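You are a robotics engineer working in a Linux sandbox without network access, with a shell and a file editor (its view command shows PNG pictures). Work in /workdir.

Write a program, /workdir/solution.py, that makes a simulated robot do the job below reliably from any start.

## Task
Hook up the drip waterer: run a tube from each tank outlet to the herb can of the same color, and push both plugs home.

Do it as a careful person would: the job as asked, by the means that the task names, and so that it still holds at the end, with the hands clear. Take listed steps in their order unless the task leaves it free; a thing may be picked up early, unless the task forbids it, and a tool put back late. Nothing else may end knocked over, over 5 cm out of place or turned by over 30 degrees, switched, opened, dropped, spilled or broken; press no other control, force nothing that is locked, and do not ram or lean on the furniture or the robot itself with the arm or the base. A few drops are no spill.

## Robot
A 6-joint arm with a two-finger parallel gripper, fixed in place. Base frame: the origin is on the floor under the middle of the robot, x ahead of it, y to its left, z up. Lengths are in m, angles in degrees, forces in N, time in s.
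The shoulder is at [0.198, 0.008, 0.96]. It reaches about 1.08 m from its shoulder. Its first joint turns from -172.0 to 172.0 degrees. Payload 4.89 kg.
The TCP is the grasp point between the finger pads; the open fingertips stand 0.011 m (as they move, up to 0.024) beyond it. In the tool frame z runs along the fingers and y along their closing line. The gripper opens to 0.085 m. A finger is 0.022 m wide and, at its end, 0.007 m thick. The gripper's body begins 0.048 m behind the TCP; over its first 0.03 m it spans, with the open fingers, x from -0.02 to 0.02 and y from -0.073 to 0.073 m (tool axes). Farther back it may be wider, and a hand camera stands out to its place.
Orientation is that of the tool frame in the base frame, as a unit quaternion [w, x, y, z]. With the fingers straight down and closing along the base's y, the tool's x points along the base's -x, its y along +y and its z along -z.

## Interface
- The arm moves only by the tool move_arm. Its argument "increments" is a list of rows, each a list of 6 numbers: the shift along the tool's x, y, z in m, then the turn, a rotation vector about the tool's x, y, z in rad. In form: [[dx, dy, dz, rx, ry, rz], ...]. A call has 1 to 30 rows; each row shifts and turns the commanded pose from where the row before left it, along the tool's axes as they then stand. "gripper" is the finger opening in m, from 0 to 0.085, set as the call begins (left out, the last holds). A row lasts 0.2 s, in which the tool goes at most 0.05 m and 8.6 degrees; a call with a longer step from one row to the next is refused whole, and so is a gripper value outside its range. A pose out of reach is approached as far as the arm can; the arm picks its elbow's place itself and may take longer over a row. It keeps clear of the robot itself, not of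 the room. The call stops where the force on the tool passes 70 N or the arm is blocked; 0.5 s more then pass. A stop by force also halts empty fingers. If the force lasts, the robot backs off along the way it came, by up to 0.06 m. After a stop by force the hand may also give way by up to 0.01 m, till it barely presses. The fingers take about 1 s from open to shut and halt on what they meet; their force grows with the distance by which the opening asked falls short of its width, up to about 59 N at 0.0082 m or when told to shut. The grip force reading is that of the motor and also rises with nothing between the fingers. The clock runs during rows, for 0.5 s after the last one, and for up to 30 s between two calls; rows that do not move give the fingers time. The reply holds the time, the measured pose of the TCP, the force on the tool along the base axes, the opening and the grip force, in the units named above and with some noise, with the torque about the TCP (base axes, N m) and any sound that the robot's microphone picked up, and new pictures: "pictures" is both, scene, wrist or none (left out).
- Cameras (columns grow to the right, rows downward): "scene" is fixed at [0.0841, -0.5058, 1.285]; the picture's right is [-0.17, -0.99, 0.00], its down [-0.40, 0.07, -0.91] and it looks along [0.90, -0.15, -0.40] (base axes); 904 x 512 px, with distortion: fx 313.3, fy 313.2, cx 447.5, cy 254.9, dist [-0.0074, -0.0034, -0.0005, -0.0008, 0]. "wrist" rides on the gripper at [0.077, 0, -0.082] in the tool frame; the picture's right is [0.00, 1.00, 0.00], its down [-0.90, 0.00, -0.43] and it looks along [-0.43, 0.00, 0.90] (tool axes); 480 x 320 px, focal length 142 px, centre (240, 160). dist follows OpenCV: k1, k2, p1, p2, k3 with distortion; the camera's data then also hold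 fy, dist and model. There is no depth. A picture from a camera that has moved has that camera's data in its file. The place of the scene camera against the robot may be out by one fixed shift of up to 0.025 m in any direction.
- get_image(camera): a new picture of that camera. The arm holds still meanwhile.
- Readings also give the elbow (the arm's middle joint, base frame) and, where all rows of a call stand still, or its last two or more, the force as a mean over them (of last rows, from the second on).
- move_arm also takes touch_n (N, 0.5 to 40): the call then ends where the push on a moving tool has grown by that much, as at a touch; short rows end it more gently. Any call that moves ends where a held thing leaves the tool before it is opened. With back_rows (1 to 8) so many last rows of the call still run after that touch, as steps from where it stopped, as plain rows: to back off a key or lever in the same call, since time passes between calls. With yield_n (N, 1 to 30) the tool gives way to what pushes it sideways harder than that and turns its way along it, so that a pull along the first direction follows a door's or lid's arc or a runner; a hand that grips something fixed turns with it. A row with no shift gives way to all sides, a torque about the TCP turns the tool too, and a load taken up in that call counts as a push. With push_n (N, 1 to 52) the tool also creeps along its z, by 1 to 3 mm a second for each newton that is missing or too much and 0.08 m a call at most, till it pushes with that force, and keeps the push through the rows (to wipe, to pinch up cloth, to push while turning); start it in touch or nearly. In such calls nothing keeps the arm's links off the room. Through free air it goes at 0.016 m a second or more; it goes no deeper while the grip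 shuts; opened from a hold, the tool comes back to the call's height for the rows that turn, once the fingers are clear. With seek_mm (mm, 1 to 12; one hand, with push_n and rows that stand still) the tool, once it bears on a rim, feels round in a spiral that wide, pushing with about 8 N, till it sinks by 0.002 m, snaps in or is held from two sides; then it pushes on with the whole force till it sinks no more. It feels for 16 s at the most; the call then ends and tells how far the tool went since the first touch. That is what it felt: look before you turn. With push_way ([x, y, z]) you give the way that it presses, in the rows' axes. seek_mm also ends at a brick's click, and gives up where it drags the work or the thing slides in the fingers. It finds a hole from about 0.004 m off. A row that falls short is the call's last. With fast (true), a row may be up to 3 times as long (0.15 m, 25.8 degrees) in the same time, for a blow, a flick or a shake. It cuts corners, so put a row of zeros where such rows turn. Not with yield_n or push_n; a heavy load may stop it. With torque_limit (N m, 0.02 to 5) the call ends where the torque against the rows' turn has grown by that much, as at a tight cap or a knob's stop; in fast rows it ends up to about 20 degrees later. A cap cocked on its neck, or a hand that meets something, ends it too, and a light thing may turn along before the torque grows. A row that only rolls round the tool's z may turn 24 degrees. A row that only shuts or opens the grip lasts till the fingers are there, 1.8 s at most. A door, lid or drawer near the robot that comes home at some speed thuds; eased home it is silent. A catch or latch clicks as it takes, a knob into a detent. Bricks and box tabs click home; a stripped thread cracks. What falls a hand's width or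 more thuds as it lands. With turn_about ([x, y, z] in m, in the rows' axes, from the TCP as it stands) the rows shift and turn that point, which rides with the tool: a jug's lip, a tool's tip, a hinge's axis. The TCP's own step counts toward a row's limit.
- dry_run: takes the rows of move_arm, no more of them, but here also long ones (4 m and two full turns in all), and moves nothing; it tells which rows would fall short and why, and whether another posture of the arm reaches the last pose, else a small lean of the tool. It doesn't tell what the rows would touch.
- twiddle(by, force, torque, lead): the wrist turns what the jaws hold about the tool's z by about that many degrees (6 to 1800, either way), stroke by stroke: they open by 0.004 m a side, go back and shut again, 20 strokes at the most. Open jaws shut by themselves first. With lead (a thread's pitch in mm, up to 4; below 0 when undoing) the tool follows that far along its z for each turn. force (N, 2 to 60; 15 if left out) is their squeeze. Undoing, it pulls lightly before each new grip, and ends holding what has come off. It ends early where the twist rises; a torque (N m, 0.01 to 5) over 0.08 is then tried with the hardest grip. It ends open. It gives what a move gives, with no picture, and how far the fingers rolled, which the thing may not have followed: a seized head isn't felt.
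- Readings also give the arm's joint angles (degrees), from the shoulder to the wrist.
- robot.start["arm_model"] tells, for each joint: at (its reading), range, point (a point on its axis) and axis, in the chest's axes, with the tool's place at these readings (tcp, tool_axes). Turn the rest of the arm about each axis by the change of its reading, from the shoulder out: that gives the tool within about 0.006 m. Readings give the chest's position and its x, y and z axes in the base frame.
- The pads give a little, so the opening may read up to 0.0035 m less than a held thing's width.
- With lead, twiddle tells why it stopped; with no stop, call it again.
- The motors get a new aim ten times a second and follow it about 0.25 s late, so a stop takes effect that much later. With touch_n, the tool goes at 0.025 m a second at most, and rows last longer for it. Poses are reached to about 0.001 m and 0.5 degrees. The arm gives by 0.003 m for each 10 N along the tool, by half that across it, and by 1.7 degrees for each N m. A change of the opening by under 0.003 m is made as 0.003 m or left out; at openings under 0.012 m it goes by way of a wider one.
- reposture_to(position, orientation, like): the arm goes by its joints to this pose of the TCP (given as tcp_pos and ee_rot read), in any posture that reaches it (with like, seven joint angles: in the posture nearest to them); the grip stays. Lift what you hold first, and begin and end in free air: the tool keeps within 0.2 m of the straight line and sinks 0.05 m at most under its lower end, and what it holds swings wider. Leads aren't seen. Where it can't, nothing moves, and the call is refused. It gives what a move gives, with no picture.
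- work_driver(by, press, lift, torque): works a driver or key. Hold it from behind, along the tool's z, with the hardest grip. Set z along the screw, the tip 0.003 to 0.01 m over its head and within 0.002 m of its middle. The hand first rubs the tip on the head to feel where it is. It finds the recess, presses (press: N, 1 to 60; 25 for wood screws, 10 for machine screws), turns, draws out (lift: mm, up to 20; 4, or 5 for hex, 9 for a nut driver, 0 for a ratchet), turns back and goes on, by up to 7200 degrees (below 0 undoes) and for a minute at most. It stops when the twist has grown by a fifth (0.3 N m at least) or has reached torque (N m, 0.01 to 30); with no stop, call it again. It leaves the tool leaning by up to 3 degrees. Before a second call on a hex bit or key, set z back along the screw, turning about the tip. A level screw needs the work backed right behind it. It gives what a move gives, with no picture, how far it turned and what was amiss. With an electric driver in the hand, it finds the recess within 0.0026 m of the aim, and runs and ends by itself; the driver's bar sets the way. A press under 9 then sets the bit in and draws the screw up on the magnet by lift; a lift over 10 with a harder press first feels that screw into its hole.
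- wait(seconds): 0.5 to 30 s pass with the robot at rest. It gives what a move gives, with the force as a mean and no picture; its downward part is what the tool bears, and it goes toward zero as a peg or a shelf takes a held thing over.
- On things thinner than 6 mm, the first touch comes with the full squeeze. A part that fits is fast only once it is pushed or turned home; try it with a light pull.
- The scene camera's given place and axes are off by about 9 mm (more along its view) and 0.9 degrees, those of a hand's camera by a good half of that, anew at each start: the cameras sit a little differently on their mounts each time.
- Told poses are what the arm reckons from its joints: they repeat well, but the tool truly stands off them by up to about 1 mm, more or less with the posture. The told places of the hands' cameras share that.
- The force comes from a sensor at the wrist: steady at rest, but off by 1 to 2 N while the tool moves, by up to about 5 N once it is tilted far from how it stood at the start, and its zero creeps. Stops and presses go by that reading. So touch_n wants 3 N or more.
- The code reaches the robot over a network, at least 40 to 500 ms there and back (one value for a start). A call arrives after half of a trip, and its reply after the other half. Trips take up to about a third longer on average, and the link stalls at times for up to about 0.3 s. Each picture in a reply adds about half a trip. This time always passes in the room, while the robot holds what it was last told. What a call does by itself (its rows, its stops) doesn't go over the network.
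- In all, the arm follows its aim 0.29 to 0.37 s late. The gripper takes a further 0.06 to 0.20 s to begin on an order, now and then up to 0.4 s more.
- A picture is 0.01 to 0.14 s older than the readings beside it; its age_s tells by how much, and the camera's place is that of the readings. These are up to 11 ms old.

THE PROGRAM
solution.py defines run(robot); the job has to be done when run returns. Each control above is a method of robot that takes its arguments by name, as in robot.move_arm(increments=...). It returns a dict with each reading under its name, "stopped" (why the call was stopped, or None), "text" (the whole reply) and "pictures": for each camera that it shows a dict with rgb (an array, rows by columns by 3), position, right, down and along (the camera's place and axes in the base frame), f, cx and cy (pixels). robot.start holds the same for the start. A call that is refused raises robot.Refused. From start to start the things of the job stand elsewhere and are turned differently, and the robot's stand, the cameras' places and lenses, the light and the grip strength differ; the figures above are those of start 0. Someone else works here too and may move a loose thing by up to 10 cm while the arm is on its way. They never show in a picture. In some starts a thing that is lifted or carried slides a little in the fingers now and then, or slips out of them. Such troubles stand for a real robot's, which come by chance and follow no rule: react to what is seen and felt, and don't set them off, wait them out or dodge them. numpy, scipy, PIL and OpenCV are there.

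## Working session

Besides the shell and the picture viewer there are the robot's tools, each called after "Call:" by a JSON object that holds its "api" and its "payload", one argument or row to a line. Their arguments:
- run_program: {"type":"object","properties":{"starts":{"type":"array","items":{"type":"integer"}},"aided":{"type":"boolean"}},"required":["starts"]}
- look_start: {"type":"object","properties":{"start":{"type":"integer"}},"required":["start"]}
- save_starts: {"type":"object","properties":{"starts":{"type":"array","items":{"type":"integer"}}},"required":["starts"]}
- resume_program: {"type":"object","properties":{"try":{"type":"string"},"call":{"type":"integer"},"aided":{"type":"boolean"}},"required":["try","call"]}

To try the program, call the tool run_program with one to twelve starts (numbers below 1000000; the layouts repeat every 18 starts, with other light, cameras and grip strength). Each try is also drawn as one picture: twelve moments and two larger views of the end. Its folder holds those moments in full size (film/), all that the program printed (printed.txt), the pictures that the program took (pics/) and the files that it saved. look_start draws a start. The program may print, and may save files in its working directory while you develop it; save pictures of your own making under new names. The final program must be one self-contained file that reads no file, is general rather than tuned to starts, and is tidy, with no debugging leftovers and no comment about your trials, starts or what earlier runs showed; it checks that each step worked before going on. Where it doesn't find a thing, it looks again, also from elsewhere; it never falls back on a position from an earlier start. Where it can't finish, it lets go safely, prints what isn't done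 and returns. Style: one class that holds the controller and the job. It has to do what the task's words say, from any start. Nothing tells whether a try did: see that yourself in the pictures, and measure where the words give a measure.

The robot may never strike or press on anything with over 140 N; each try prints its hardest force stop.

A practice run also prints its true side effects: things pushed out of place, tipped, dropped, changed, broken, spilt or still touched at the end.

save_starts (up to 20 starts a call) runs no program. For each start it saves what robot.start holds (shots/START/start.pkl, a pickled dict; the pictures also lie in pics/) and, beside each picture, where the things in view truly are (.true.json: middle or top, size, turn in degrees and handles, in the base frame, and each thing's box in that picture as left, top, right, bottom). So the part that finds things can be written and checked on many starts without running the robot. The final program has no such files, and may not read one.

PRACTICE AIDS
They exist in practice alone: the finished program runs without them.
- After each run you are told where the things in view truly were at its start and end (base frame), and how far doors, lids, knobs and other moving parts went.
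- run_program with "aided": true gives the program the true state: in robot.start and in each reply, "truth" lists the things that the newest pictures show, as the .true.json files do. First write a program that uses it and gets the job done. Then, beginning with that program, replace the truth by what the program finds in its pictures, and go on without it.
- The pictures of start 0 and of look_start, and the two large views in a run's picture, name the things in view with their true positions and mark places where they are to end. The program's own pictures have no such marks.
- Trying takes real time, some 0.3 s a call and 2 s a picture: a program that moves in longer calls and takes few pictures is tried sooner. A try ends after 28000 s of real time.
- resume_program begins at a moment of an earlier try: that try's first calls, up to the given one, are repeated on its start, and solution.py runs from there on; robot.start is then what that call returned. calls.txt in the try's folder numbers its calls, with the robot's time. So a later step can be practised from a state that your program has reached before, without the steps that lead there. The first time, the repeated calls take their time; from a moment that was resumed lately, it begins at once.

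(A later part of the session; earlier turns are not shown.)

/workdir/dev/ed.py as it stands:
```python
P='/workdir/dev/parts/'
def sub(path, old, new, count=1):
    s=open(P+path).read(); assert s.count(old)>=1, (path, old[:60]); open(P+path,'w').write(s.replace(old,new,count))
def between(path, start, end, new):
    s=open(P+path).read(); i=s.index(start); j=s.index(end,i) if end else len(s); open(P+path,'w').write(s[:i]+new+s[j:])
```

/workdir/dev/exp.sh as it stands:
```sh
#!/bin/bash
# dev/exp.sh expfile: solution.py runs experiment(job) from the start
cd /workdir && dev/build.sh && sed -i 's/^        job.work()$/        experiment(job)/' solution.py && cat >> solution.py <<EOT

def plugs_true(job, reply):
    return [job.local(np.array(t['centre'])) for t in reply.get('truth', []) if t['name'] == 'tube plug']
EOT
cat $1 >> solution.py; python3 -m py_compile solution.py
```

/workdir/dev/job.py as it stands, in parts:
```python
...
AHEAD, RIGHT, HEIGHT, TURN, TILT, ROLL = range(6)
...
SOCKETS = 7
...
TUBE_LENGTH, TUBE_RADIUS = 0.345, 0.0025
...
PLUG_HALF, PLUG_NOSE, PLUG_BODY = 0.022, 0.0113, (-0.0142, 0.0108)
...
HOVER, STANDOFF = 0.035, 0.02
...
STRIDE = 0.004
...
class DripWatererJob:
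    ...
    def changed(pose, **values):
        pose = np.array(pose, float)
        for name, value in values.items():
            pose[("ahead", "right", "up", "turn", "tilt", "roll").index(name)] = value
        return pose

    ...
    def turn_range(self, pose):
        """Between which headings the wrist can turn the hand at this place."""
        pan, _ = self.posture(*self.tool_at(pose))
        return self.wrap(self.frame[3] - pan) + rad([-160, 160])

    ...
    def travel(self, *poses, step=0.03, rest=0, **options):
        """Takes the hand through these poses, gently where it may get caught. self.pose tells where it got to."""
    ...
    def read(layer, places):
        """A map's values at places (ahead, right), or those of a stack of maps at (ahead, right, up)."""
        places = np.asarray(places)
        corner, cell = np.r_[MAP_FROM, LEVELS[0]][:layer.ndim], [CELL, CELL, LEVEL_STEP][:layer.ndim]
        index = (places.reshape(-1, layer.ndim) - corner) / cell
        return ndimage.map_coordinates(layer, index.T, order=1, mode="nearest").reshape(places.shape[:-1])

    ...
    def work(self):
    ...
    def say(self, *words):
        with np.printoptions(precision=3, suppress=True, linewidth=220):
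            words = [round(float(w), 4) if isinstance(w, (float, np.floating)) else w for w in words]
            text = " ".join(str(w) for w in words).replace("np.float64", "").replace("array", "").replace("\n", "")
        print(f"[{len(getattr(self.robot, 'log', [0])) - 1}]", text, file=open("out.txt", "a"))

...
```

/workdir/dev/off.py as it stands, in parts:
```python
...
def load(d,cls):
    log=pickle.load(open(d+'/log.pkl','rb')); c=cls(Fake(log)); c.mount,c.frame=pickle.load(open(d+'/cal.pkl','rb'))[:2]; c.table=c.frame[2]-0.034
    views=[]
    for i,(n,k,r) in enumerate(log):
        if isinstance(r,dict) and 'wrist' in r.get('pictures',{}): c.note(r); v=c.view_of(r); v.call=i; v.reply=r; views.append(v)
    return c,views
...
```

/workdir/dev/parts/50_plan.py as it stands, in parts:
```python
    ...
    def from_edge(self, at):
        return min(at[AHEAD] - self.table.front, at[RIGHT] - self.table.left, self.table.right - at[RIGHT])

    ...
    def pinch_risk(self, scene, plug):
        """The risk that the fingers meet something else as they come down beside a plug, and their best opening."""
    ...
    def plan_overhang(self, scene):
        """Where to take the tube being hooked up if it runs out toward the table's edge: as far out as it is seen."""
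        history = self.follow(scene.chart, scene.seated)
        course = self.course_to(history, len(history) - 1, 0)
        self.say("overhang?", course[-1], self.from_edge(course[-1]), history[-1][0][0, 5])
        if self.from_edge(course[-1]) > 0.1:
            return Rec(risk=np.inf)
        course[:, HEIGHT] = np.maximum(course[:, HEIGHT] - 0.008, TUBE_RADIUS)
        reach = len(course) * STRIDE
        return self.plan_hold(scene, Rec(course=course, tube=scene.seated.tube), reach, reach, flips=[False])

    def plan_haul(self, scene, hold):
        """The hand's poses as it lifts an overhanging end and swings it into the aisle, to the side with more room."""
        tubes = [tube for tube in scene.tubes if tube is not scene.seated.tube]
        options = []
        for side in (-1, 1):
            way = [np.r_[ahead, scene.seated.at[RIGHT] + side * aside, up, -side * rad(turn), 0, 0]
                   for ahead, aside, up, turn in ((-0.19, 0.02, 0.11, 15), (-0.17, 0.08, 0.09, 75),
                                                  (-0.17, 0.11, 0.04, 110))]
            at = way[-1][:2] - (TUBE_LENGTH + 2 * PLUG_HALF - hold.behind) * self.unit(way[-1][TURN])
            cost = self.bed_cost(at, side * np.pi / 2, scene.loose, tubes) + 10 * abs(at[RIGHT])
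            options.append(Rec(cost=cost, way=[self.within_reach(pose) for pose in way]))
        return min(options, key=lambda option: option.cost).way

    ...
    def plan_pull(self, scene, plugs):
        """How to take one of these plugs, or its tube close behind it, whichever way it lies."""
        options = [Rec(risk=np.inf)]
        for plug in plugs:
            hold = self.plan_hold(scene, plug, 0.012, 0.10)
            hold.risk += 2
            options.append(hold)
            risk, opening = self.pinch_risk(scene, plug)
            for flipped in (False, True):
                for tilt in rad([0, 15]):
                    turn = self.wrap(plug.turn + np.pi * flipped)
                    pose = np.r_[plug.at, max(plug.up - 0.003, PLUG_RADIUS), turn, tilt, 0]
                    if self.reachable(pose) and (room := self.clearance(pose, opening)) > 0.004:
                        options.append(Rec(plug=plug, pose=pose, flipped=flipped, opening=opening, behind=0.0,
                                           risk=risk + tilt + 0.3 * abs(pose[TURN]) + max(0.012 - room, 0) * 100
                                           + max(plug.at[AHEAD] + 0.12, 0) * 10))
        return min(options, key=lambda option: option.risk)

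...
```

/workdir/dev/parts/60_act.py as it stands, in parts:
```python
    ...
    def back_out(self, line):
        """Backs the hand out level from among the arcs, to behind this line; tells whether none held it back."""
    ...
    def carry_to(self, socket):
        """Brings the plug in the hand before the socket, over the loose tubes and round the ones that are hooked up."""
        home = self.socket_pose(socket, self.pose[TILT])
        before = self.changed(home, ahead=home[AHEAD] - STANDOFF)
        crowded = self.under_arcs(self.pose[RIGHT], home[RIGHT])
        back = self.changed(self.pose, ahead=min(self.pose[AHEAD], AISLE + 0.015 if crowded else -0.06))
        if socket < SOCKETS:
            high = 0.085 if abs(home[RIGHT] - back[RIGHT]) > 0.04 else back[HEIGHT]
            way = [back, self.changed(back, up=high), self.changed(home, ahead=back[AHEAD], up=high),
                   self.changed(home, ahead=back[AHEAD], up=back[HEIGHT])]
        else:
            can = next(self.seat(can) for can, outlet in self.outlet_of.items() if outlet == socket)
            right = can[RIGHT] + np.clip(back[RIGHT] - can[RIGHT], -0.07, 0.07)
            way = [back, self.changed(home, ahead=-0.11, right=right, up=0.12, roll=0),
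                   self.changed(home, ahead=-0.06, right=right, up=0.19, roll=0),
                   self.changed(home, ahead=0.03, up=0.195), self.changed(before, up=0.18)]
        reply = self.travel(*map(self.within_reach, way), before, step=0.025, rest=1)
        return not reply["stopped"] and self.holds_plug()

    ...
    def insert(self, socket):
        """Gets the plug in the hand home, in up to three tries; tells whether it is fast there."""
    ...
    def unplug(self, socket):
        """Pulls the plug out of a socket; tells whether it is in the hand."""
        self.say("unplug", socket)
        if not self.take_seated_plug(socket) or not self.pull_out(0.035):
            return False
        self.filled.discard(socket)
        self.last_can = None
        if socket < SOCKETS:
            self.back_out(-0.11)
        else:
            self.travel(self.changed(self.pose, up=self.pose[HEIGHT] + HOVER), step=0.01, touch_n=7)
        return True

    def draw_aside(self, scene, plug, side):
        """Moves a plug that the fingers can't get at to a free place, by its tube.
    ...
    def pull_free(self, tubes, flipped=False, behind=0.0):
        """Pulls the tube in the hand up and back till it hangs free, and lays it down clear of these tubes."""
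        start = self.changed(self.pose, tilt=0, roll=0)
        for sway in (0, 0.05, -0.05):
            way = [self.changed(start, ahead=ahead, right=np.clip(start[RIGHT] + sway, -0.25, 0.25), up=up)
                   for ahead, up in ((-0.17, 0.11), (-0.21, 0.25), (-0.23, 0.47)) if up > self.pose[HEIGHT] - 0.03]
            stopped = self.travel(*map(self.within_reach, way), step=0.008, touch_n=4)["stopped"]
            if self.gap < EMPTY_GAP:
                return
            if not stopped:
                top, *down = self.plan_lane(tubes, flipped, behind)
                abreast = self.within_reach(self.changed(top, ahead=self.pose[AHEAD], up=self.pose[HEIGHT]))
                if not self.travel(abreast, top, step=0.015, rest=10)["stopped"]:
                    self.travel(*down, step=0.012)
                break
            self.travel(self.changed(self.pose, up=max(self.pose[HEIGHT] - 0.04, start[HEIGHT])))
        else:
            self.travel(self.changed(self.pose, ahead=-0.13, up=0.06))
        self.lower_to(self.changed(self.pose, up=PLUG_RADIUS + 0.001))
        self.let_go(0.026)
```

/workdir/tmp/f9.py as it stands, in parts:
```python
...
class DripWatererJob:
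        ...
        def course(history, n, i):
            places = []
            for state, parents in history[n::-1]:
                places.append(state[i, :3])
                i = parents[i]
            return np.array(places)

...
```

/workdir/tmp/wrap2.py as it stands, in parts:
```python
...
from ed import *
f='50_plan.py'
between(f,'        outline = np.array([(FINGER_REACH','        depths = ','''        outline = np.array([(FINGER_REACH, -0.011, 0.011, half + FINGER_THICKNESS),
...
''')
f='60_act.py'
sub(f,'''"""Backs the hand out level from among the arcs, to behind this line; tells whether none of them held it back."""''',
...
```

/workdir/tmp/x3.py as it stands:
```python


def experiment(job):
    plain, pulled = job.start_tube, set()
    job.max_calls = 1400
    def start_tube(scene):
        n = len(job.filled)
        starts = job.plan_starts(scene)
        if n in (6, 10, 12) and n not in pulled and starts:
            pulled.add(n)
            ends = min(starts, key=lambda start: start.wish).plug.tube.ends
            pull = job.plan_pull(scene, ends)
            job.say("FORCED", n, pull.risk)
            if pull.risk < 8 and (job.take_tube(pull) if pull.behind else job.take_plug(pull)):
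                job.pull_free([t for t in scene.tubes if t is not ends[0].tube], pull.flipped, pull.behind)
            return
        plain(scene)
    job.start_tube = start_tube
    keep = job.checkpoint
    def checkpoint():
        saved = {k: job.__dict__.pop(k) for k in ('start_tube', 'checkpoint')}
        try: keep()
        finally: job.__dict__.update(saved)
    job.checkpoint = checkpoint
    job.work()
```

View /workdir/tmp/v.png

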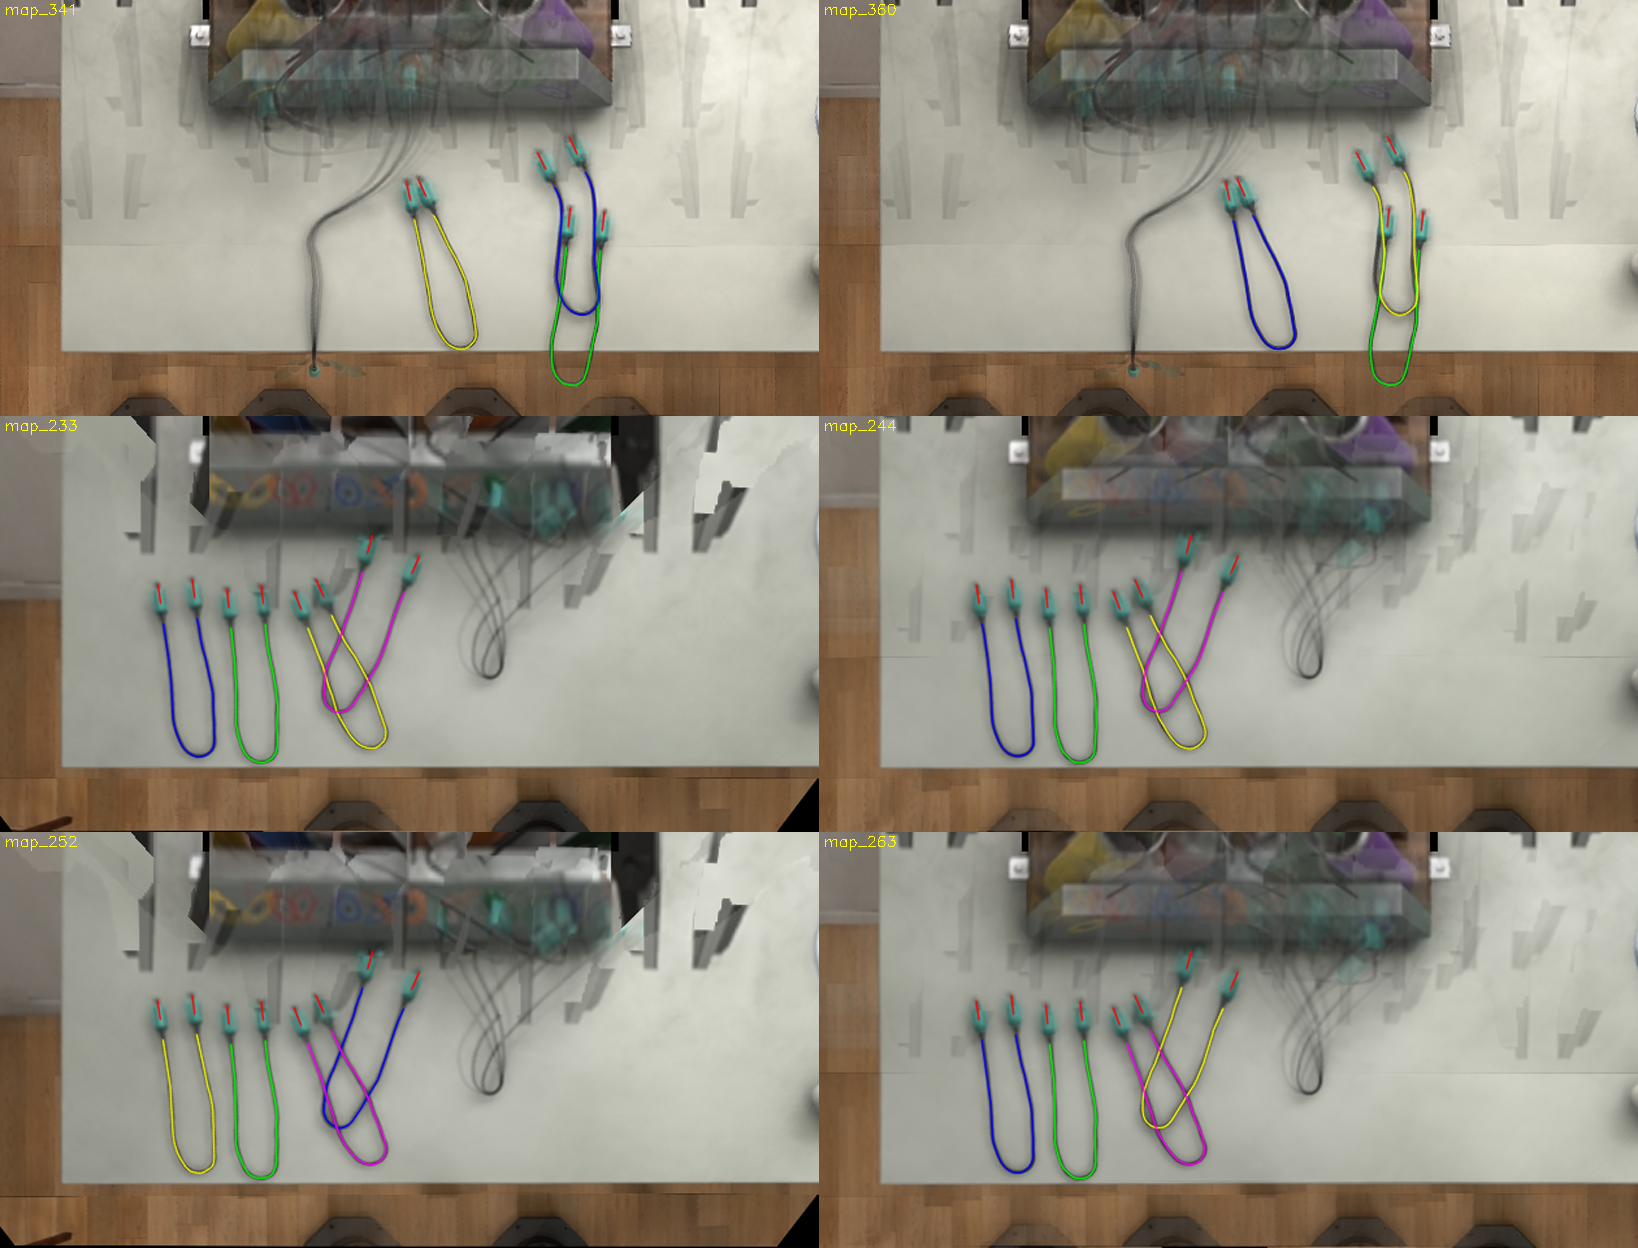

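```bash
cd /workdir && grep -n "def unplug" -A14 dev/parts/60_act.py; python3 - <<'EOF'
import sys; sys.path.insert(0,'dev')
from ed import *
sub('50_plan.py','''        if self.from_edge(course[-1]) > 0.1:
            return Rec(risk=np.inf)
        course[:, HEIGHT] = np.maximum(course[:, HEIGHT] - 0.008, TUBE_RADIUS)
        reach = len(course) * STRIDE
''','''        reach, way = len(course) * STRIDE, course[-1] - course[-7]
        tip = course[-1] + (TUBE_LENGTH + 2 * PLUG_HALF - reach) * way / np.linalg.norm(way)
        if self.from_edge(tip) > 0.01:
            return Rec(risk=np.inf)
        course[:, HEIGHT] = np.maximum(course[:, HEIGHT] - 0.008, TUBE_RADIUS)
''')
sub('50_plan.py','''            at = way[-1][:2] - (TUBE_LENGTH''','''            for pose in way:
                pose[TURN] = np.clip(pose[TURN], *self.turn_range(pose))
            at = way[-1][:2] - (TUBE_LENGTH''')
sub('50_plan.py','''            hold.risk += 2
            options.append(hold)
            risk, opening = self.pinch_risk(scene, plug)
''','''            covered = 8 * bool(plug.tube.lies_under)
            hold.risk += 2 + covered
            options.append(hold)
            risk, opening = self.pinch_risk(scene, plug)
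            risk += covered
''')
sub('50_plan.py','''"""How to take one of these plugs, or its tube close behind it, whichever way it lies."""''','''"""How to take one of these plugs, or its tube close behind it, whichever way it lies.

        A tube that lies under another would carry that one along, so it has to wait as long as there is other work.
        """''')
sub('60_act.py','((-0.17, 0.11), (-0.21, 0.25), (-0.23, 0.47))','((-0.17, 0.11), (-0.18, 0.25), (-0.15, 0.47))')
sub('60_act.py','''        if socket < SOCKETS:
            self.back_out(-0.11)
        else:
            self.travel(self.changed(self.pose, up=self.pose[HEIGHT] + HOVER), step=0.01, touch_n=7)
''','''        self.travel(self.changed(self.pose, up=self.pose[HEIGHT] + HOVER), step=0.01, touch_n=7)
        if socket < SOCKETS:
            self.back_out(-0.11)
''')
EOF
python3 - <<'EOF'
s=open('/workdir/tmp/x3.py').read()
s=s.replace("n in (6, 10, 12)","n in (8, 12)")
s=s.replace("    job.start_tube = start_tube\n","""    job.start_tube = start_tube
    finish = job.finish_tube
    def finish_tube(scene, can):
        n = len(job.filled)
        if n in (5, 11) and n not in pulled and not scene.seated.tube.lies_under:
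            pulled.add(n)
            job.say("FORCED UNPLUG", n)
            if job.unplug(can):
                job.pull_free([t for t in scene.tubes if len(t.ends) == 2 and t is not scene.seated.tube])
            return
        finish(scene, can)
    job.finish_tube = finish_tube
""").replace("('start_tube', 'checkpoint')","('start_tube', 'finish_tube', 'checkpoint')")
open('/workdir/tmp/x4.py','w').write(s)
EOF
dev/exp.sh tmp/x4.py
```

```text
280:    def unplug(self, socket):
281-        """Pulls the plug out of a socket; tells whether it is in the hand."""
282-        self.say("unplug", socket)
283-        if not self.take_seated_plug(socket) or not self.pull_out(0.035):
284-            return False
285-        self.filled.discard(socket)
286-        self.last_can = None
287-        if socket < SOCKETS:
288-            self.back_out(-0.11)
289-        else:
290-            self.travel(self.changed(self.pose, up=self.pose[HEIGHT] + HOVER), step=0.01, touch_n=7)
291-        return True
292-
293-    def draw_aside(self, scene, plug, side):
294-        """Moves a plug that the fingers can't get at to a free place, by its tube.
```

Call:
{"api": "run_program", "payload": {
  "starts": [2012,2013,2014,2015,2016,2017,2020,2026,2027,2028],
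  "aided": true
}}

```text
start 2012: the program ran to its end; ended at 2846 s after 985 calls; force stops 1, the hardest at 70 N; side effects: none; picture: runs/053_start2012/film.png
truly, at the start (base frame, m): drip tube middle [0.732, -0.471, 0.743]; tube plug middle [0.787, -0.56, 0.747], turned -162.0 degrees; tube plug middle [0.751, -0.579, 0.747], turned -161.0 degrees; drip tube middle [0.667, -0.44, 0.744]; tube plug middle [0.682, -0.543, 0.747], turned 179.0 degrees; tube plug middle [0.661, -0.547, 0.747], turned -175.0 degrees; drip tube middle [0.531, -0.37, 0.745]; tube plug middle [0.577, -0.467, 0.747], turned -170.0 degrees; tube plug middle [0.526, -0.48, 0.747], turned -170.0 degrees; drip tube middle [0.5, -0.363, 0.745]; tube plug middle [0.464, -0.464, 0.748], turned 148.0 degrees; tube plug middle [0.431, -0.444, 0.747], turned 150.0 degrees; drip tube middle [0.351, -0.357, 0.743]; tube plug middle [0.386, -0.459, 0.747], turned -172.0 degrees; tube plug middle [0.346, -0.465, 0.747], turned -172.0 degrees; drip tube middle [0.154, -0.516, 0.743]
truly, at the end (base frame, m): drip tube middle [0.604, -0.555, 0.853]; tube plug middle [0.637, -0.67, 0.898], turned -179.0 degrees; tube plug middle [0.573, -0.57, 0.774], turned 180.0 degrees; drip tube middle [0.56, -0.553, 0.846]; tube plug middle [0.637, -0.57, 0.774], turned 1.0 degrees; drip tube middle [0.523, -0.566, 0.832]; tube plug middle [0.445, -0.57, 0.774], turned 179.0 degrees; tube plug middle [0.573, -0.67, 0.898], turned -180.0 degrees; drip tube middle [0.413, -0.542, 0.829]; tube plug middle [0.381, -0.67, 0.898], turned 0.0 degrees; tube plug middle [0.509, -0.57, 0.774], turned 0.0 degrees; drip tube middle [0.318, -0.54, 0.843]; tube plug middle [0.253, -0.67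, 0.898], turned 179.0 degrees; tube plug middle [0.381, -0.57, 0.774], turned 180.0 degrees; drip tube middle [0.309, -0.552, 0.845]; tube plug middle [0.253, -0.57, 0.774], turned 179.0 degrees
All tubes are hooked up.

start 2013: the program ran to its end; ended at 2190 s after 726 calls; force stops 0; side effects: none; picture: runs/053_start2013/film.png
truly, at the start (base frame, m): drip tube middle [0.48, 0.03, 0.743]; tube plug middle [0.585, 0.053, 0.747], turned -88.0 degrees; tube plug middle [0.586, 0.013, 0.747], turned -88.0 degrees; drip tube middle [0.599, -0.026, 0.743]; tube plug middle [0.695, 0.022, 0.747], turned -74.0 degrees; tube plug middle [0.706, -0.017, 0.747], turned -74.0 degrees; drip tube middle [0.542, -0.116, 0.743]; tube plug middle [0.641, -0.074, 0.747], turned -78.0 degrees; tube plug middle [0.649, -0.113, 0.747], turned -78.0 degrees; drip tube middle [0.597, -0.187, 0.743]; tube plug middle [0.701, -0.162, 0.747], turned -88.0 degrees; tube plug middle [0.703, -0.202, 0.747], turned -88.0 degrees; drip tube middle [0.573, -0.29, 0.743]; tube plug middle [0.678, -0.267, 0.747], turned -88.0 degrees; tube plug middle [0.679, -0.306, 0.747], turned -88.0 degrees; drip tube middle [0.567, -0.384, 0.743]
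truly, at the end (base frame, m): drip tube middle [0.702, -0.01, 0.834]; tube plug middle [0.82, -0.013, 0.898], turned -90.0 degrees; tube plug middle [0.72, -0.077, 0.774], turned -90.0 degrees; drip tube middle [0.711, -0.223, 0.833]; tube plug middle [0.82, -0.269, 0.898], turned -91.0 degrees; tube plug middle [0.719, -0.141, 0.774], turned -89.0 degrees; drip tube middle [0.686, -0.332, 0.843]; tube plug middle [0.72, -0.397, 0.774], turned 90.0 degrees; tube plug middle [0.82, -0.333, 0.898], turned 89.0 degrees; drip tube middle [0.719, -0.106, 0.824]; tube plug middle [0.82, -0.077, 0.898], turned -90.0 degrees; tube plug middle [0.72, -0.205, 0.774], turned -90.0 degrees; drip tube middle [0.702, -0.367, 0.828]; tube plug middle [0.72, -0.27, 0.774], turned -88.0 degrees; tube plug middle [0.82, -0.397, 0.898], turned -90.0 degrees; drip tube middle [0.71, -0.101, 0.808]
All tubes are hooked up.

start 2014: the program ran to its end; ended at 2258 s after 776 calls; force stops 0; side effects: none; picture: runs/053_start2014/film.png
truly, at the start (base frame, m): drip tube middle [0.284, 0.628, 0.743]; tube plug middle [0.385, 0.663, 0.747], turned -82.0 degrees; tube plug middle [0.391, 0.623, 0.747], turned -82.0 degrees; drip tube middle [0.295, 0.43, 0.743]; tube plug middle [0.37, 0.507, 0.747], turned -55.0 degrees; tube plug middle [0.393, 0.474, 0.747], turned -55.0 degrees; drip tube middle [0.383, 0.433, 0.744]; tube plug middle [0.47, 0.499, 0.747], turned -68.0 degrees; tube plug middle [0.485, 0.462, 0.747], turned -68.0 degrees; drip tube middle [0.439, 0.331, 0.744]; tube plug middle [0.517, 0.4, 0.747], turned -58.0 degrees; tube plug middle [0.529, 0.388, 0.748], turned -51.0 degrees; drip tube middle [0.511, 0.339, 0.743]; tube plug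 middle [0.613, 0.385, 0.747], turned -75.0 degrees; tube plug middle [0.615, 0.336, 0.747], turned -76.0 degrees; drip tube middle [0.59, 0.2, 0.743]
truly, at the end (base frame, m): drip tube middle [0.505, 0.506, 0.8]; tube plug middle [0.609, 0.551, 0.897], turned -47.0 degrees; tube plug middle [0.447, 0.57, 0.774], turned -45.0 degrees; drip tube middle [0.438, 0.555, 0.841]; tube plug middle [0.518, 0.641, 0.898], turned -45.0 degrees; tube plug middle [0.493, 0.525, 0.774], turned -45.0 degrees; drip tube middle [0.591, 0.418, 0.834]; tube plug middle [0.699, 0.46, 0.898], turned -46.0 degrees; tube plug middle [0.538, 0.48, 0.774], turned -44.0 degrees; drip tube middle [0.586, 0.386, 0.828]; tube plug middle [0.654, 0.505, 0.898], turned -45.0 degrees; tube plug middle [0.672, 0.342, 0.774], turned -46.0 degrees; drip tube middle [0.652, 0.316, 0.84]; tube plug middle [0.745, 0.415, 0.898], turned -44.0 degrees; tube plug middle [0.719, 0.299, 0.774], turned -45.0 degrees; drip tube middle [0.505, 0.471, 0.842]
All tubes are hooked up.

start 2015: the program ran to its end; ended at 3000 s after 931 calls; force stops 0; side effects: none; picture: runs/053_start2015/film.png
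truly, at the start (base frame, m): drip tube middle [0.561, -0.236, 0.743]; tube plug middle [0.667, -0.251, 0.747], turned -109.0 degrees; tube plug middle [0.654, -0.289, 0.747], turned -109.0 degrees; drip tube middle [0.472, -0.281, 0.743]; tube plug middle [0.548, -0.357, 0.747], turned -146.0 degrees; tube plug middle [0.515, -0.38, 0.747], turned -146.0 degrees; drip tube middle [0.358, -0.31, 0.744]; tube plug middle [0.436, -0.381, 0.747], turned -142.0 degrees; tube plug middle [0.414, -0.401, 0.747], turned -140.0 degrees; drip tube middle [0.382, -0.377, 0.744]; tube plug middle [0.471, -0.438, 0.747], turned -134.0 degrees; tube plug middle [0.456, -0.448, 0.747], turned -123.0 degrees; drip tube middle [0.342, -0.426, 0.745]; tube plug middle [0.395, -0.521, 0.747], turned -159.0 degrees; tube plug middle [0.36, -0.528, 0.747], turned -158.0 degrees; drip tube middle [0.167, -0.714, 0.743]
truly, at the end (base frame, m): drip tube middle [0.397, -0.503, 0.831]; tube plug middle [0.46, -0.628, 0.898], turned -134.0 degrees; tube plug middle [0.48, -0.467, 0.774], turned -135.0 degrees; drip tube middle [0.498, -0.434, 0.833]; tube plug middle [0.596, -0.492, 0.898], turned -135.0 degrees; tube plug middle [0.434, -0.512, 0.774], turned -135.0 degrees; drip tube middle [0.312, -0.597, 0.841]; tube plug middle [0.37, -0.719, 0.898], turned -136.0 degrees; tube plug middle [0.389, -0.558, 0.774], turned -134.0 degrees; drip tube middle [0.486, -0.416, 0.828]; tube plug middle [0.571, -0.377, 0.774], turned 45.0 degrees; tube plug middle [0.551, -0.538, 0.899], turned 41.0 degrees; drip tube middle [0.576, -0.365, 0.819]; tube plug middle [0.641, -0.446, 0.898], turned -136.0 degrees; tube plug middle [0.526, -0.422, 0.774], turned -136.0 degrees; drip tube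 middle [0.316, -0.602, 0.845]
All tubes are hooked up.

start 2016: the program ran to its end; ended at 2400 s after 872 calls; force stops 0; side effects: none; picture: runs/053_start2016/film.png
truly, at the start (base frame, m): drip tube middle [0.51, 0.044, 0.743]; tube plug middle [0.615, 0.024, 0.747], turned -111.0 degrees; tube plug middle [0.601, -0.014, 0.747], turned -111.0 degrees; drip tube middle [0.534, -0.17, 0.743]; tube plug middle [0.626, -0.115, 0.747], turned -70.0 degrees; tube plug middle [0.64, -0.153, 0.747], turned -70.0 degrees; drip tube middle [0.466, -0.236, 0.743]; tube plug middle [0.569, -0.206, 0.747], turned -84.0 degrees; tube plug middle [0.573, -0.246, 0.747], turned -84.0 degrees; drip tube middle [0.555, -0.298, 0.745]; tube plug middle [0.642, -0.234, 0.747], turned -62.0 degrees; tube plug middle [0.658, -0.27, 0.747], turned -64.0 degrees; drip tube middle [0.549, -0.368, 0.744]; tube plug middle [0.652, -0.375, 0.747], turned -107.0 degrees; tube plug middle [0.65, -0.414, 0.747], turned -105.0 degrees; drip tube middle [0.449, -0.514, 0.743]
truly, at the end (base frame, m): drip tube middle [0.652, -0.191, 0.842]; tube plug middle [0.77, -0.241, 0.898], turned -91.0 degrees; tube plug middle [0.67, -0.113, 0.774], turned -89.0 degrees; drip tube middle [0.652, -0.114, 0.838]; tube plug middle [0.77, -0.113, 0.898], turned -90.0 degrees; tube plug middle [0.67, -0.177, 0.774], turned -90.0 degrees; drip tube middle [0.656, -0.444, 0.837]; tube plug middle [0.667, -0.498, 0.774], turned -88.0 degrees; tube plug middle [0.77, -0.433, 0.898], turned -91.0 degrees; drip tube middle [0.665, -0.341, 0.825]; tube plug middle [0.67, -0.241, 0.774], turned -90.0 degrees; tube plug middle [0.77, -0.369, 0.898], turned -89.0 degrees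; drip tube middle [0.638, -0.216, 0.83]; tube plug middle [0.77, -0.177, 0.898], turned -90.0 degrees; tube plug middle [0.67, -0.305, 0.774], turned -91.0 degrees; drip tube middle [0.676, -0.469, 0.818]
All tubes are hooked up.

start 2017: the program ran to its end; ended at 2514 s after 815 calls; force stops 0; side effects: none; picture: runs/053_start2017/film.png
truly, at the start (base frame, m): drip tube middle [0.377, -0.319, 0.744]; tube plug middle [0.435, -0.407, 0.748], turned -157.0 degrees; tube plug middle [0.407, -0.422, 0.747], turned -154.0 degrees; drip tube middle [0.442, -0.399, 0.743]; tube plug middle [0.521, -0.471, 0.747], turned -144.0 degrees; tube plug middle [0.49, -0.496, 0.747], turned -143.0 degrees; drip tube middle [0.227, -0.53, 0.743]; tube plug middle [0.332, -0.537, 0.747], turned -99.0 degrees; tube plug middle [0.326, -0.576, 0.747], turned -99.0 degrees; drip tube middle [0.147, -0.563, 0.746]; tube plug middle [0.252, -0.589, 0.747], turned 82.0 degrees; tube plug middle [0.236, -0.603, 0.749], turned 56.0 degrees; drip tube middle [0.109, -0.607, 0.743]; tube plug middle [0.211, -0.632, 0.747], turned -119.0 degrees; tube plug middle [0.19, -0.685, 0.747], turned -124.0 degrees; drip tube middle [0.046, -0.586, 0.744]
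truly, at the end (base frame, m): drip tube middle [0.42, -0.508, 0.837]; tube plug middle [0.5, -0.589, 0.898], turned -135.0 degrees; tube plug middle [0.384, -0.563, 0.774], turned -135.0 degrees; drip tube middle [0.367, -0.569, 0.801]; tube plug middle [0.409, -0.679, 0.897], turned -135.0 degrees; tube plug middle [0.429, -0.518, 0.774], turned -135.0 degrees; drip tube middle [0.276, -0.657, 0.838]; tube plug middle [0.319, -0.77, 0.898], turned -136.0 degrees; tube plug middle [0.338, -0.609, 0.774], turned -134.0 degrees; drip tube middle [0.174, -0.743, 0.848]; tube plug middle [0.156, -0.788, 0.773], turned -135.0 degrees; tube plug middle [0.273, -0.815, 0.898], turned -134.0 degrees; drip tube middle [0.24, -0.668, 0.85]; tube plug middle [0.364, -0.725, 0.898], turned 46.0 degrees; tube plug middle [0.203, -0.744, 0.774], turned 44.0 degrees; drip tube middle [0.333, -0.577, 0.84]
All tubes are hooked up.

start 2020: the program ran to its end; ended at 3532 s after 1342 calls; force stops 0; side effects: dr tube5 a on the floor; dr tube5 b on the floor; picture: runs/053_start2020/film.png
truly, at the start (base frame, m): drip tube middle [0.673, 0.21, 0.743]; tube plug middle [0.779, 0.196, 0.747], turned -108.0 degrees; tube plug middle [0.767, 0.158, 0.747], turned -108.0 degrees; drip tube middle [0.586, -0.007, 0.743]; tube plug middle [0.676, 0.051, 0.747], turned -68.0 degrees; tube plug middle [0.691, 0.014, 0.747], turned -68.0 degrees; drip tube middle [0.55, -0.111, 0.743]; tube plug middle [0.634, -0.044, 0.747], turned -63.0 degrees; tube plug middle [0.653, -0.08, 0.747], turned -63.0 degrees; drip tube middle [0.532, -0.196, 0.744]; tube plug middle [0.619, -0.134, 0.747], turned -64.0 degrees; tube plug middle [0.63, -0.157, 0.748],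 turned -58.0 degrees; drip tube middle [0.567, -0.221, 0.744]; tube plug middle [0.674, -0.218, 0.747], turned -99.0 degrees; tube plug middle [0.669, -0.254, 0.747], turned -98.0 degrees; drip tube middle [0.564, -0.349, 0.745]
truly, at the end (base frame, m): drip tube middle [0.705, -0.043, 0.838]; tube plug middle [0.82, -0.091, 0.898], turned -91.0 degrees; tube plug middle [0.72, 0.037, 0.774], turned -89.0 degrees; drip tube middle [0.702, 0.034, 0.841]; tube plug middle [0.72, -0.027, 0.774], turned -90.0 degrees; drip tube middle [0.687, -0.218, 0.844]; tube plug middle [0.82, -0.155, 0.898], turned 88.0 degrees; tube plug middle [0.719, -0.283, 0.774], turned 90.0 degrees; drip tube middle [0.702, -0.083, 0.853]; tube plug middle [0.82, -0.027, 0.898], turned 90.0 degrees; tube plug middle [0.72, -0.155, 0.774], turned 90.0 degrees; drip tube middle [0.713, -0.193, 0.831]; tube plug middle [0.72, -0.091, 0.774], turned -90.0 degrees; tube plug middle [0.82, -0.219, 0.898], turned -90.0 degrees; drip tube middle [0.394, -0.149, 0.004]; tube plug middle [0.521, -0.117, 0.009], turned 117.0 degrees
Not done: cans [7], counted from the left, are not hooked up.

start 2026: the program ran to its end; ended at 2632 s after 954 calls; force stops 1, the hardest at 71 N; side effects: dr tube0 a on the floor; dr tube0 b on the floor; picture: runs/053_start2026/film.png
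truly, at the start (base frame, m): drip tube middle [0.535, 0.448, 0.743]; tube plug middle [0.636, 0.483, 0.747], turned -81.0 degrees; tube plug middle [0.642, 0.444, 0.747], turned -81.0 degrees; drip tube middle [0.528, 0.373, 0.743]; tube plug middle [0.631, 0.404, 0.747], turned -84.0 degrees; tube plug middle [0.635, 0.364, 0.747], turned -84.0 degrees; drip tube middle [0.547, 0.264, 0.744]; tube plug middle [0.638, 0.323, 0.748], turned -68.0 degrees; tube plug middle [0.654, 0.281, 0.748], turned -68.0 degrees; drip tube middle [0.588, 0.254, 0.745]; tube plug middle [0.696, 0.232, 0.747], turned -113.0 degrees; tube plug middle [0.668, 0.18, 0.747], turned -122.0 degrees; drip tube middle [0.556, 0.169, 0.743]; tube plug middle [0.654, 0.126, 0.747], turned -125.0 degrees; tube plug middle [0.631, 0.093, 0.747], turned -125.0 degrees; drip tube middle [0.527, -0.015, 0.743]
truly, at the end (base frame, m): drip tube middle [0.335, 0.596, 0.005]; tube plug middle [0.445, 0.549, 0.008], turned -132.0 degrees; tube plug middle [0.344, 0.478, 0.01], turned -155.0 degrees; drip tube middle [0.709, 0.297, 0.831]; tube plug middle [0.82, 0.323, 0.898], turned -90.0 degrees; tube plug middle [0.72, 0.195, 0.774], turned -91.0 degrees; drip tube middle [0.695, 0.178, 0.842]; tube plug middle [0.82, 0.131, 0.898], turned -90.0 degrees; tube plug middle [0.72, 0.259, 0.774], turned -89.0 degrees; drip tube middle [0.701, 0.37, 0.855]; tube plug middle [0.72, 0.323, 0.774], turned 89.0 degrees; tube plug middle [0.82, 0.387, 0.898], turned 90.0 degrees; drip tube middle [0.69, 0.051, 0.842]; tube plug middle [0.82, 0.003, 0.898], turned -91.0 degrees; tube plug middle [0.72, 0.131, 0.774], turned -89.0 degrees; drip tube middle [0.708, 0.146, 0.836]
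Not done: cans [1], counted from the left, are not hooked up.

start 2027: the program ran to its end; ended at 1893 s after 665 calls; force stops 0; side effects: none; picture: runs/053_start2027/film.png
truly, at the start (base frame, m): drip tube middle [0.659, 0.286, 0.743]; tube plug middle [0.743, 0.353, 0.747], turned -62.0 degrees; tube plug middle [0.762, 0.317, 0.747], turned -62.0 degrees; drip tube middle [0.583, 0.174, 0.743]; tube plug middle [0.687, 0.201, 0.747], turned -86.0 degrees; tube plug middle [0.69, 0.162, 0.747], turned -86.0 degrees; drip tube middle [0.566, 0.093, 0.743]; tube plug middle [0.672, 0.112, 0.747], turned -91.0 degrees; tube plug middle [0.671, 0.072, 0.747], turned -91.0 degrees; drip tube middle [0.597, -0.029, 0.743]; tube plug middle [0.701, 0.0, 0.747], turned -85.0 degrees; tube plug middle [0.704, -0.04, 0.747], turned -85.0 degrees; drip tube middle [0.565, -0.095, 0.743]; tube plug middle [0.671, -0.084, 0.747], turned -94.0 degrees; tube plug middle [0.668, -0.124, 0.747], turned -94.0 degrees; drip tube middle [0.574, -0.179, 0.743]
truly, at the end (base frame, m): drip tube middle [0.695, 0.092, 0.817]; tube plug middle [0.72, 0.187, 0.774], turned -89.0 degrees; tube plug middle [0.82, 0.059, 0.898], turned -90.0 degrees; drip tube middle [0.707, 0.191, 0.839]; tube plug middle [0.82, 0.187, 0.898], turned -90.0 degrees; tube plug middle [0.72, 0.123, 0.774], turned -91.0 degrees; drip tube middle [0.713, -0.024, 0.831]; tube plug middle [0.82, -0.069, 0.898], turned -90.0 degrees; tube plug middle [0.72, 0.059, 0.774], turned -89.0 degrees; drip tube middle [0.686, -0.134, 0.836]; tube plug middle [0.82, -0.133, 0.898], turned -91.0 degrees; tube plug middle [0.72, -0.197, 0.774], turned -90.0 degrees; drip tube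 middle [0.693, 0.075, 0.842]; tube plug middle [0.72, -0.005, 0.774], turned -91.0 degrees; tube plug middle [0.82, 0.123, 0.898], turned -89.0 degrees; drip tube middle [0.709, -0.148, 0.833]
All tubes are hooked up.

start 2028: the program ran to its end; ended at 2190 s after 742 calls; force stops 0; side effects: none; picture: runs/053_start2028/film.png
truly, at the start (base frame, m): drip tube middle [0.284, 0.442, 0.744]; tube plug middle [0.37, 0.511, 0.747], turned -61.0 degrees; tube plug middle [0.393, 0.451, 0.748], turned -75.0 degrees; drip tube middle [0.381, 0.458, 0.743]; tube plug middle [0.452, 0.534, 0.747], turned -58.0 degrees; tube plug middle [0.486, 0.499, 0.747], turned -59.0 degrees; drip tube middle [0.485, 0.353, 0.746]; tube plug middle [0.526, 0.451, 0.747], turned 160.0 degrees; tube plug middle [0.545, 0.433, 0.749], turned 135.0 degrees; drip tube middle [0.51, 0.353, 0.749]; tube plug middle [0.595, 0.406, 0.748], turned 131.0 degrees; tube plug middle [0.614, 0.374, 0.747], turned 95.0 degrees; drip tube middle [0.61, 0.186, 0.743]; tube plug middle [0.657, 0.282, 0.747], turned -37.0 degrees; tube plug middle [0.689, 0.26, 0.747], turned -38.0 degrees; drip tube middle [0.594, 0.122, 0.745]
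truly, at the end (base frame, m): drip tube middle [0.645, 0.33, 0.843]; tube plug middle [0.77, 0.389, 0.898], turned -45.0 degrees; tube plug middle [0.609, 0.409, 0.774], turned -44.0 degrees; drip tube middle [0.568, 0.43, 0.82]; tube plug middle [0.634, 0.525, 0.898], turned -45.0 degrees; tube plug middle [0.654, 0.364, 0.774], turned -46.0 degrees; drip tube middle [0.739, 0.242, 0.846]; tube plug middle [0.699, 0.318, 0.774], turned 136.0 degrees; tube plug middle [0.86, 0.299, 0.898], turned 134.0 degrees; drip tube middle [0.685, 0.322, 0.835]; tube plug middle [0.744, 0.273, 0.774], turned 135.0 degrees; drip tube middle [0.552, 0.414, 0.845]; tube plug middle [0.68, 0.48, 0.898], turned 135.0 degrees; tube plug middle [0.518, 0.499, 0.774], turned 136.0 degrees; drip tube middle [0.515, 0.485, 0.845]; tube plug middle [0.564, 0.455, 0.774], turned -45.0 degrees
All tubes are hooked up.
```

```bash
cd /workdir; cp keep/final_v9.py solution.py; for d in runs/053_*; do echo -n "$(basename $d): forced $(grep -c FORCED $d/out.txt) pull $(grep -c '\] PULL' $d/out.txt) lanes $(grep -c '\] lane' $d/out.txt) overhang $(grep -c 'overhang' $d/out.txt) unplug $(grep -c '\] unplug' $d/out.txt) failed $(grep -c FAILED $d/out.txt) "; python3 - $d <<'EOF'
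import pickle,sys
L=pickle.load(open(sys.argv[1]+'/log.pkl','rb'))
print([(i,r.get('heard')[:14]) for i,(n,k,r) in enumerate(L) if r.get('heard') and 'snap' not in r['heard']])
EOF
done
```

```text
053_start2012: forced 4 pull 2 lanes 5 overhang 0 unplug 2 failed 2 [(239, 'pop'), (721, 'pop')]
053_start2013: forced 4 pull 0 lanes 3 overhang 0 unplug 2 failed 0 [(221, 'pop'), (559, 'pop')]
053_start2014: forced 4 pull 0 lanes 2 overhang 0 unplug 2 failed 0 [(192, 'pop'), (531, 'pop')]
053_start2015: forced 4 pull 0 lanes 3 overhang 4 unplug 2 failed 0 [(210, 'pop'), (657, 'pop')]
053_start2016: forced 4 pull 0 lanes 3 overhang 0 unplug 2 failed 0 [(172, 'pop'), (639, 'pop')]
053_start2017: forced 4 pull 2 lanes 5 overhang 0 unplug 2 failed 1 [(192, 'pop'), (507, 'pop')]
053_start2020: forced 3 pull 4 lanes 5 overhang 4 unplug 4 failed 1 [(201, 'pop'), (575, 'thud'), (576, 'thud'), (812, 'pop'), (926, 'pop')]
053_start2026: forced 3 pull 0 lanes 2 overhang 0 unplug 2 failed 0 [(184, 'pop'), (527, 'pop'), (540, 'thud, thud')]
053_start2027: forced 4 pull 0 lanes 3 overhang 0 unplug 2 failed 0 [(200, 'pop')]
053_start2028: forced 4 pull 1 lanes 3 overhang 0 unplug 2 failed 0 [(192, 'pop'), (194, 'thud'), (539, 'pop')]
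```

```bash
cd /workdir; md5sum solution.py keep/final_v9.py; ls runs | tail -20; ls dev dev/parts; wc -l dev/parts/*
```

```text
f4cea294d7caffc39d45ac27945fb9e8  solution.py
f4cea294d7caffc39d45ac27945fb9e8  keep/final_v9.py
052_start2002
052_start2003
052_start2004
052_start2005
052_start2006
052_start2007
052_start2008
052_start2009
052_start2010
052_start2011
053_start2012
053_start2013
053_start2014
053_start2015
053_start2016
053_start2017
053_start2020
053_start2026
053_start2027
053_start2028
dev:
__pycache__
base.py
build.sh
col.py
core.py
e1.py
e2.py
e3.py
e4.py
e5.py
ed.py
ev.sh
evlook.py
exp.sh
final.py
fresume.sh
ins.py
job.py
judge.py
log.py
looks.py
maps.sh
off.py
parts
rect.py
replay.py
resume.sh
rexp.sh
rexp2.sh
see.py
tail_dev.py
tri.py
view.py
wp.py

dev/parts:
00_head.py
10_motion.py
20_camera.py
30_survey.py
40_table.py
50_plan.py
60_act.py
70_job.py
   151 dev/parts/00_head.py
   148 dev/parts/10_motion.py
    46 dev/parts/20_camera.py
   214 dev/parts/30_survey.py
   366 dev/parts/40_table.py
   360 dev/parts/50_plan.py
   367 dev/parts/60_act.py
   152 dev/parts/70_job.py
  1804 total
```

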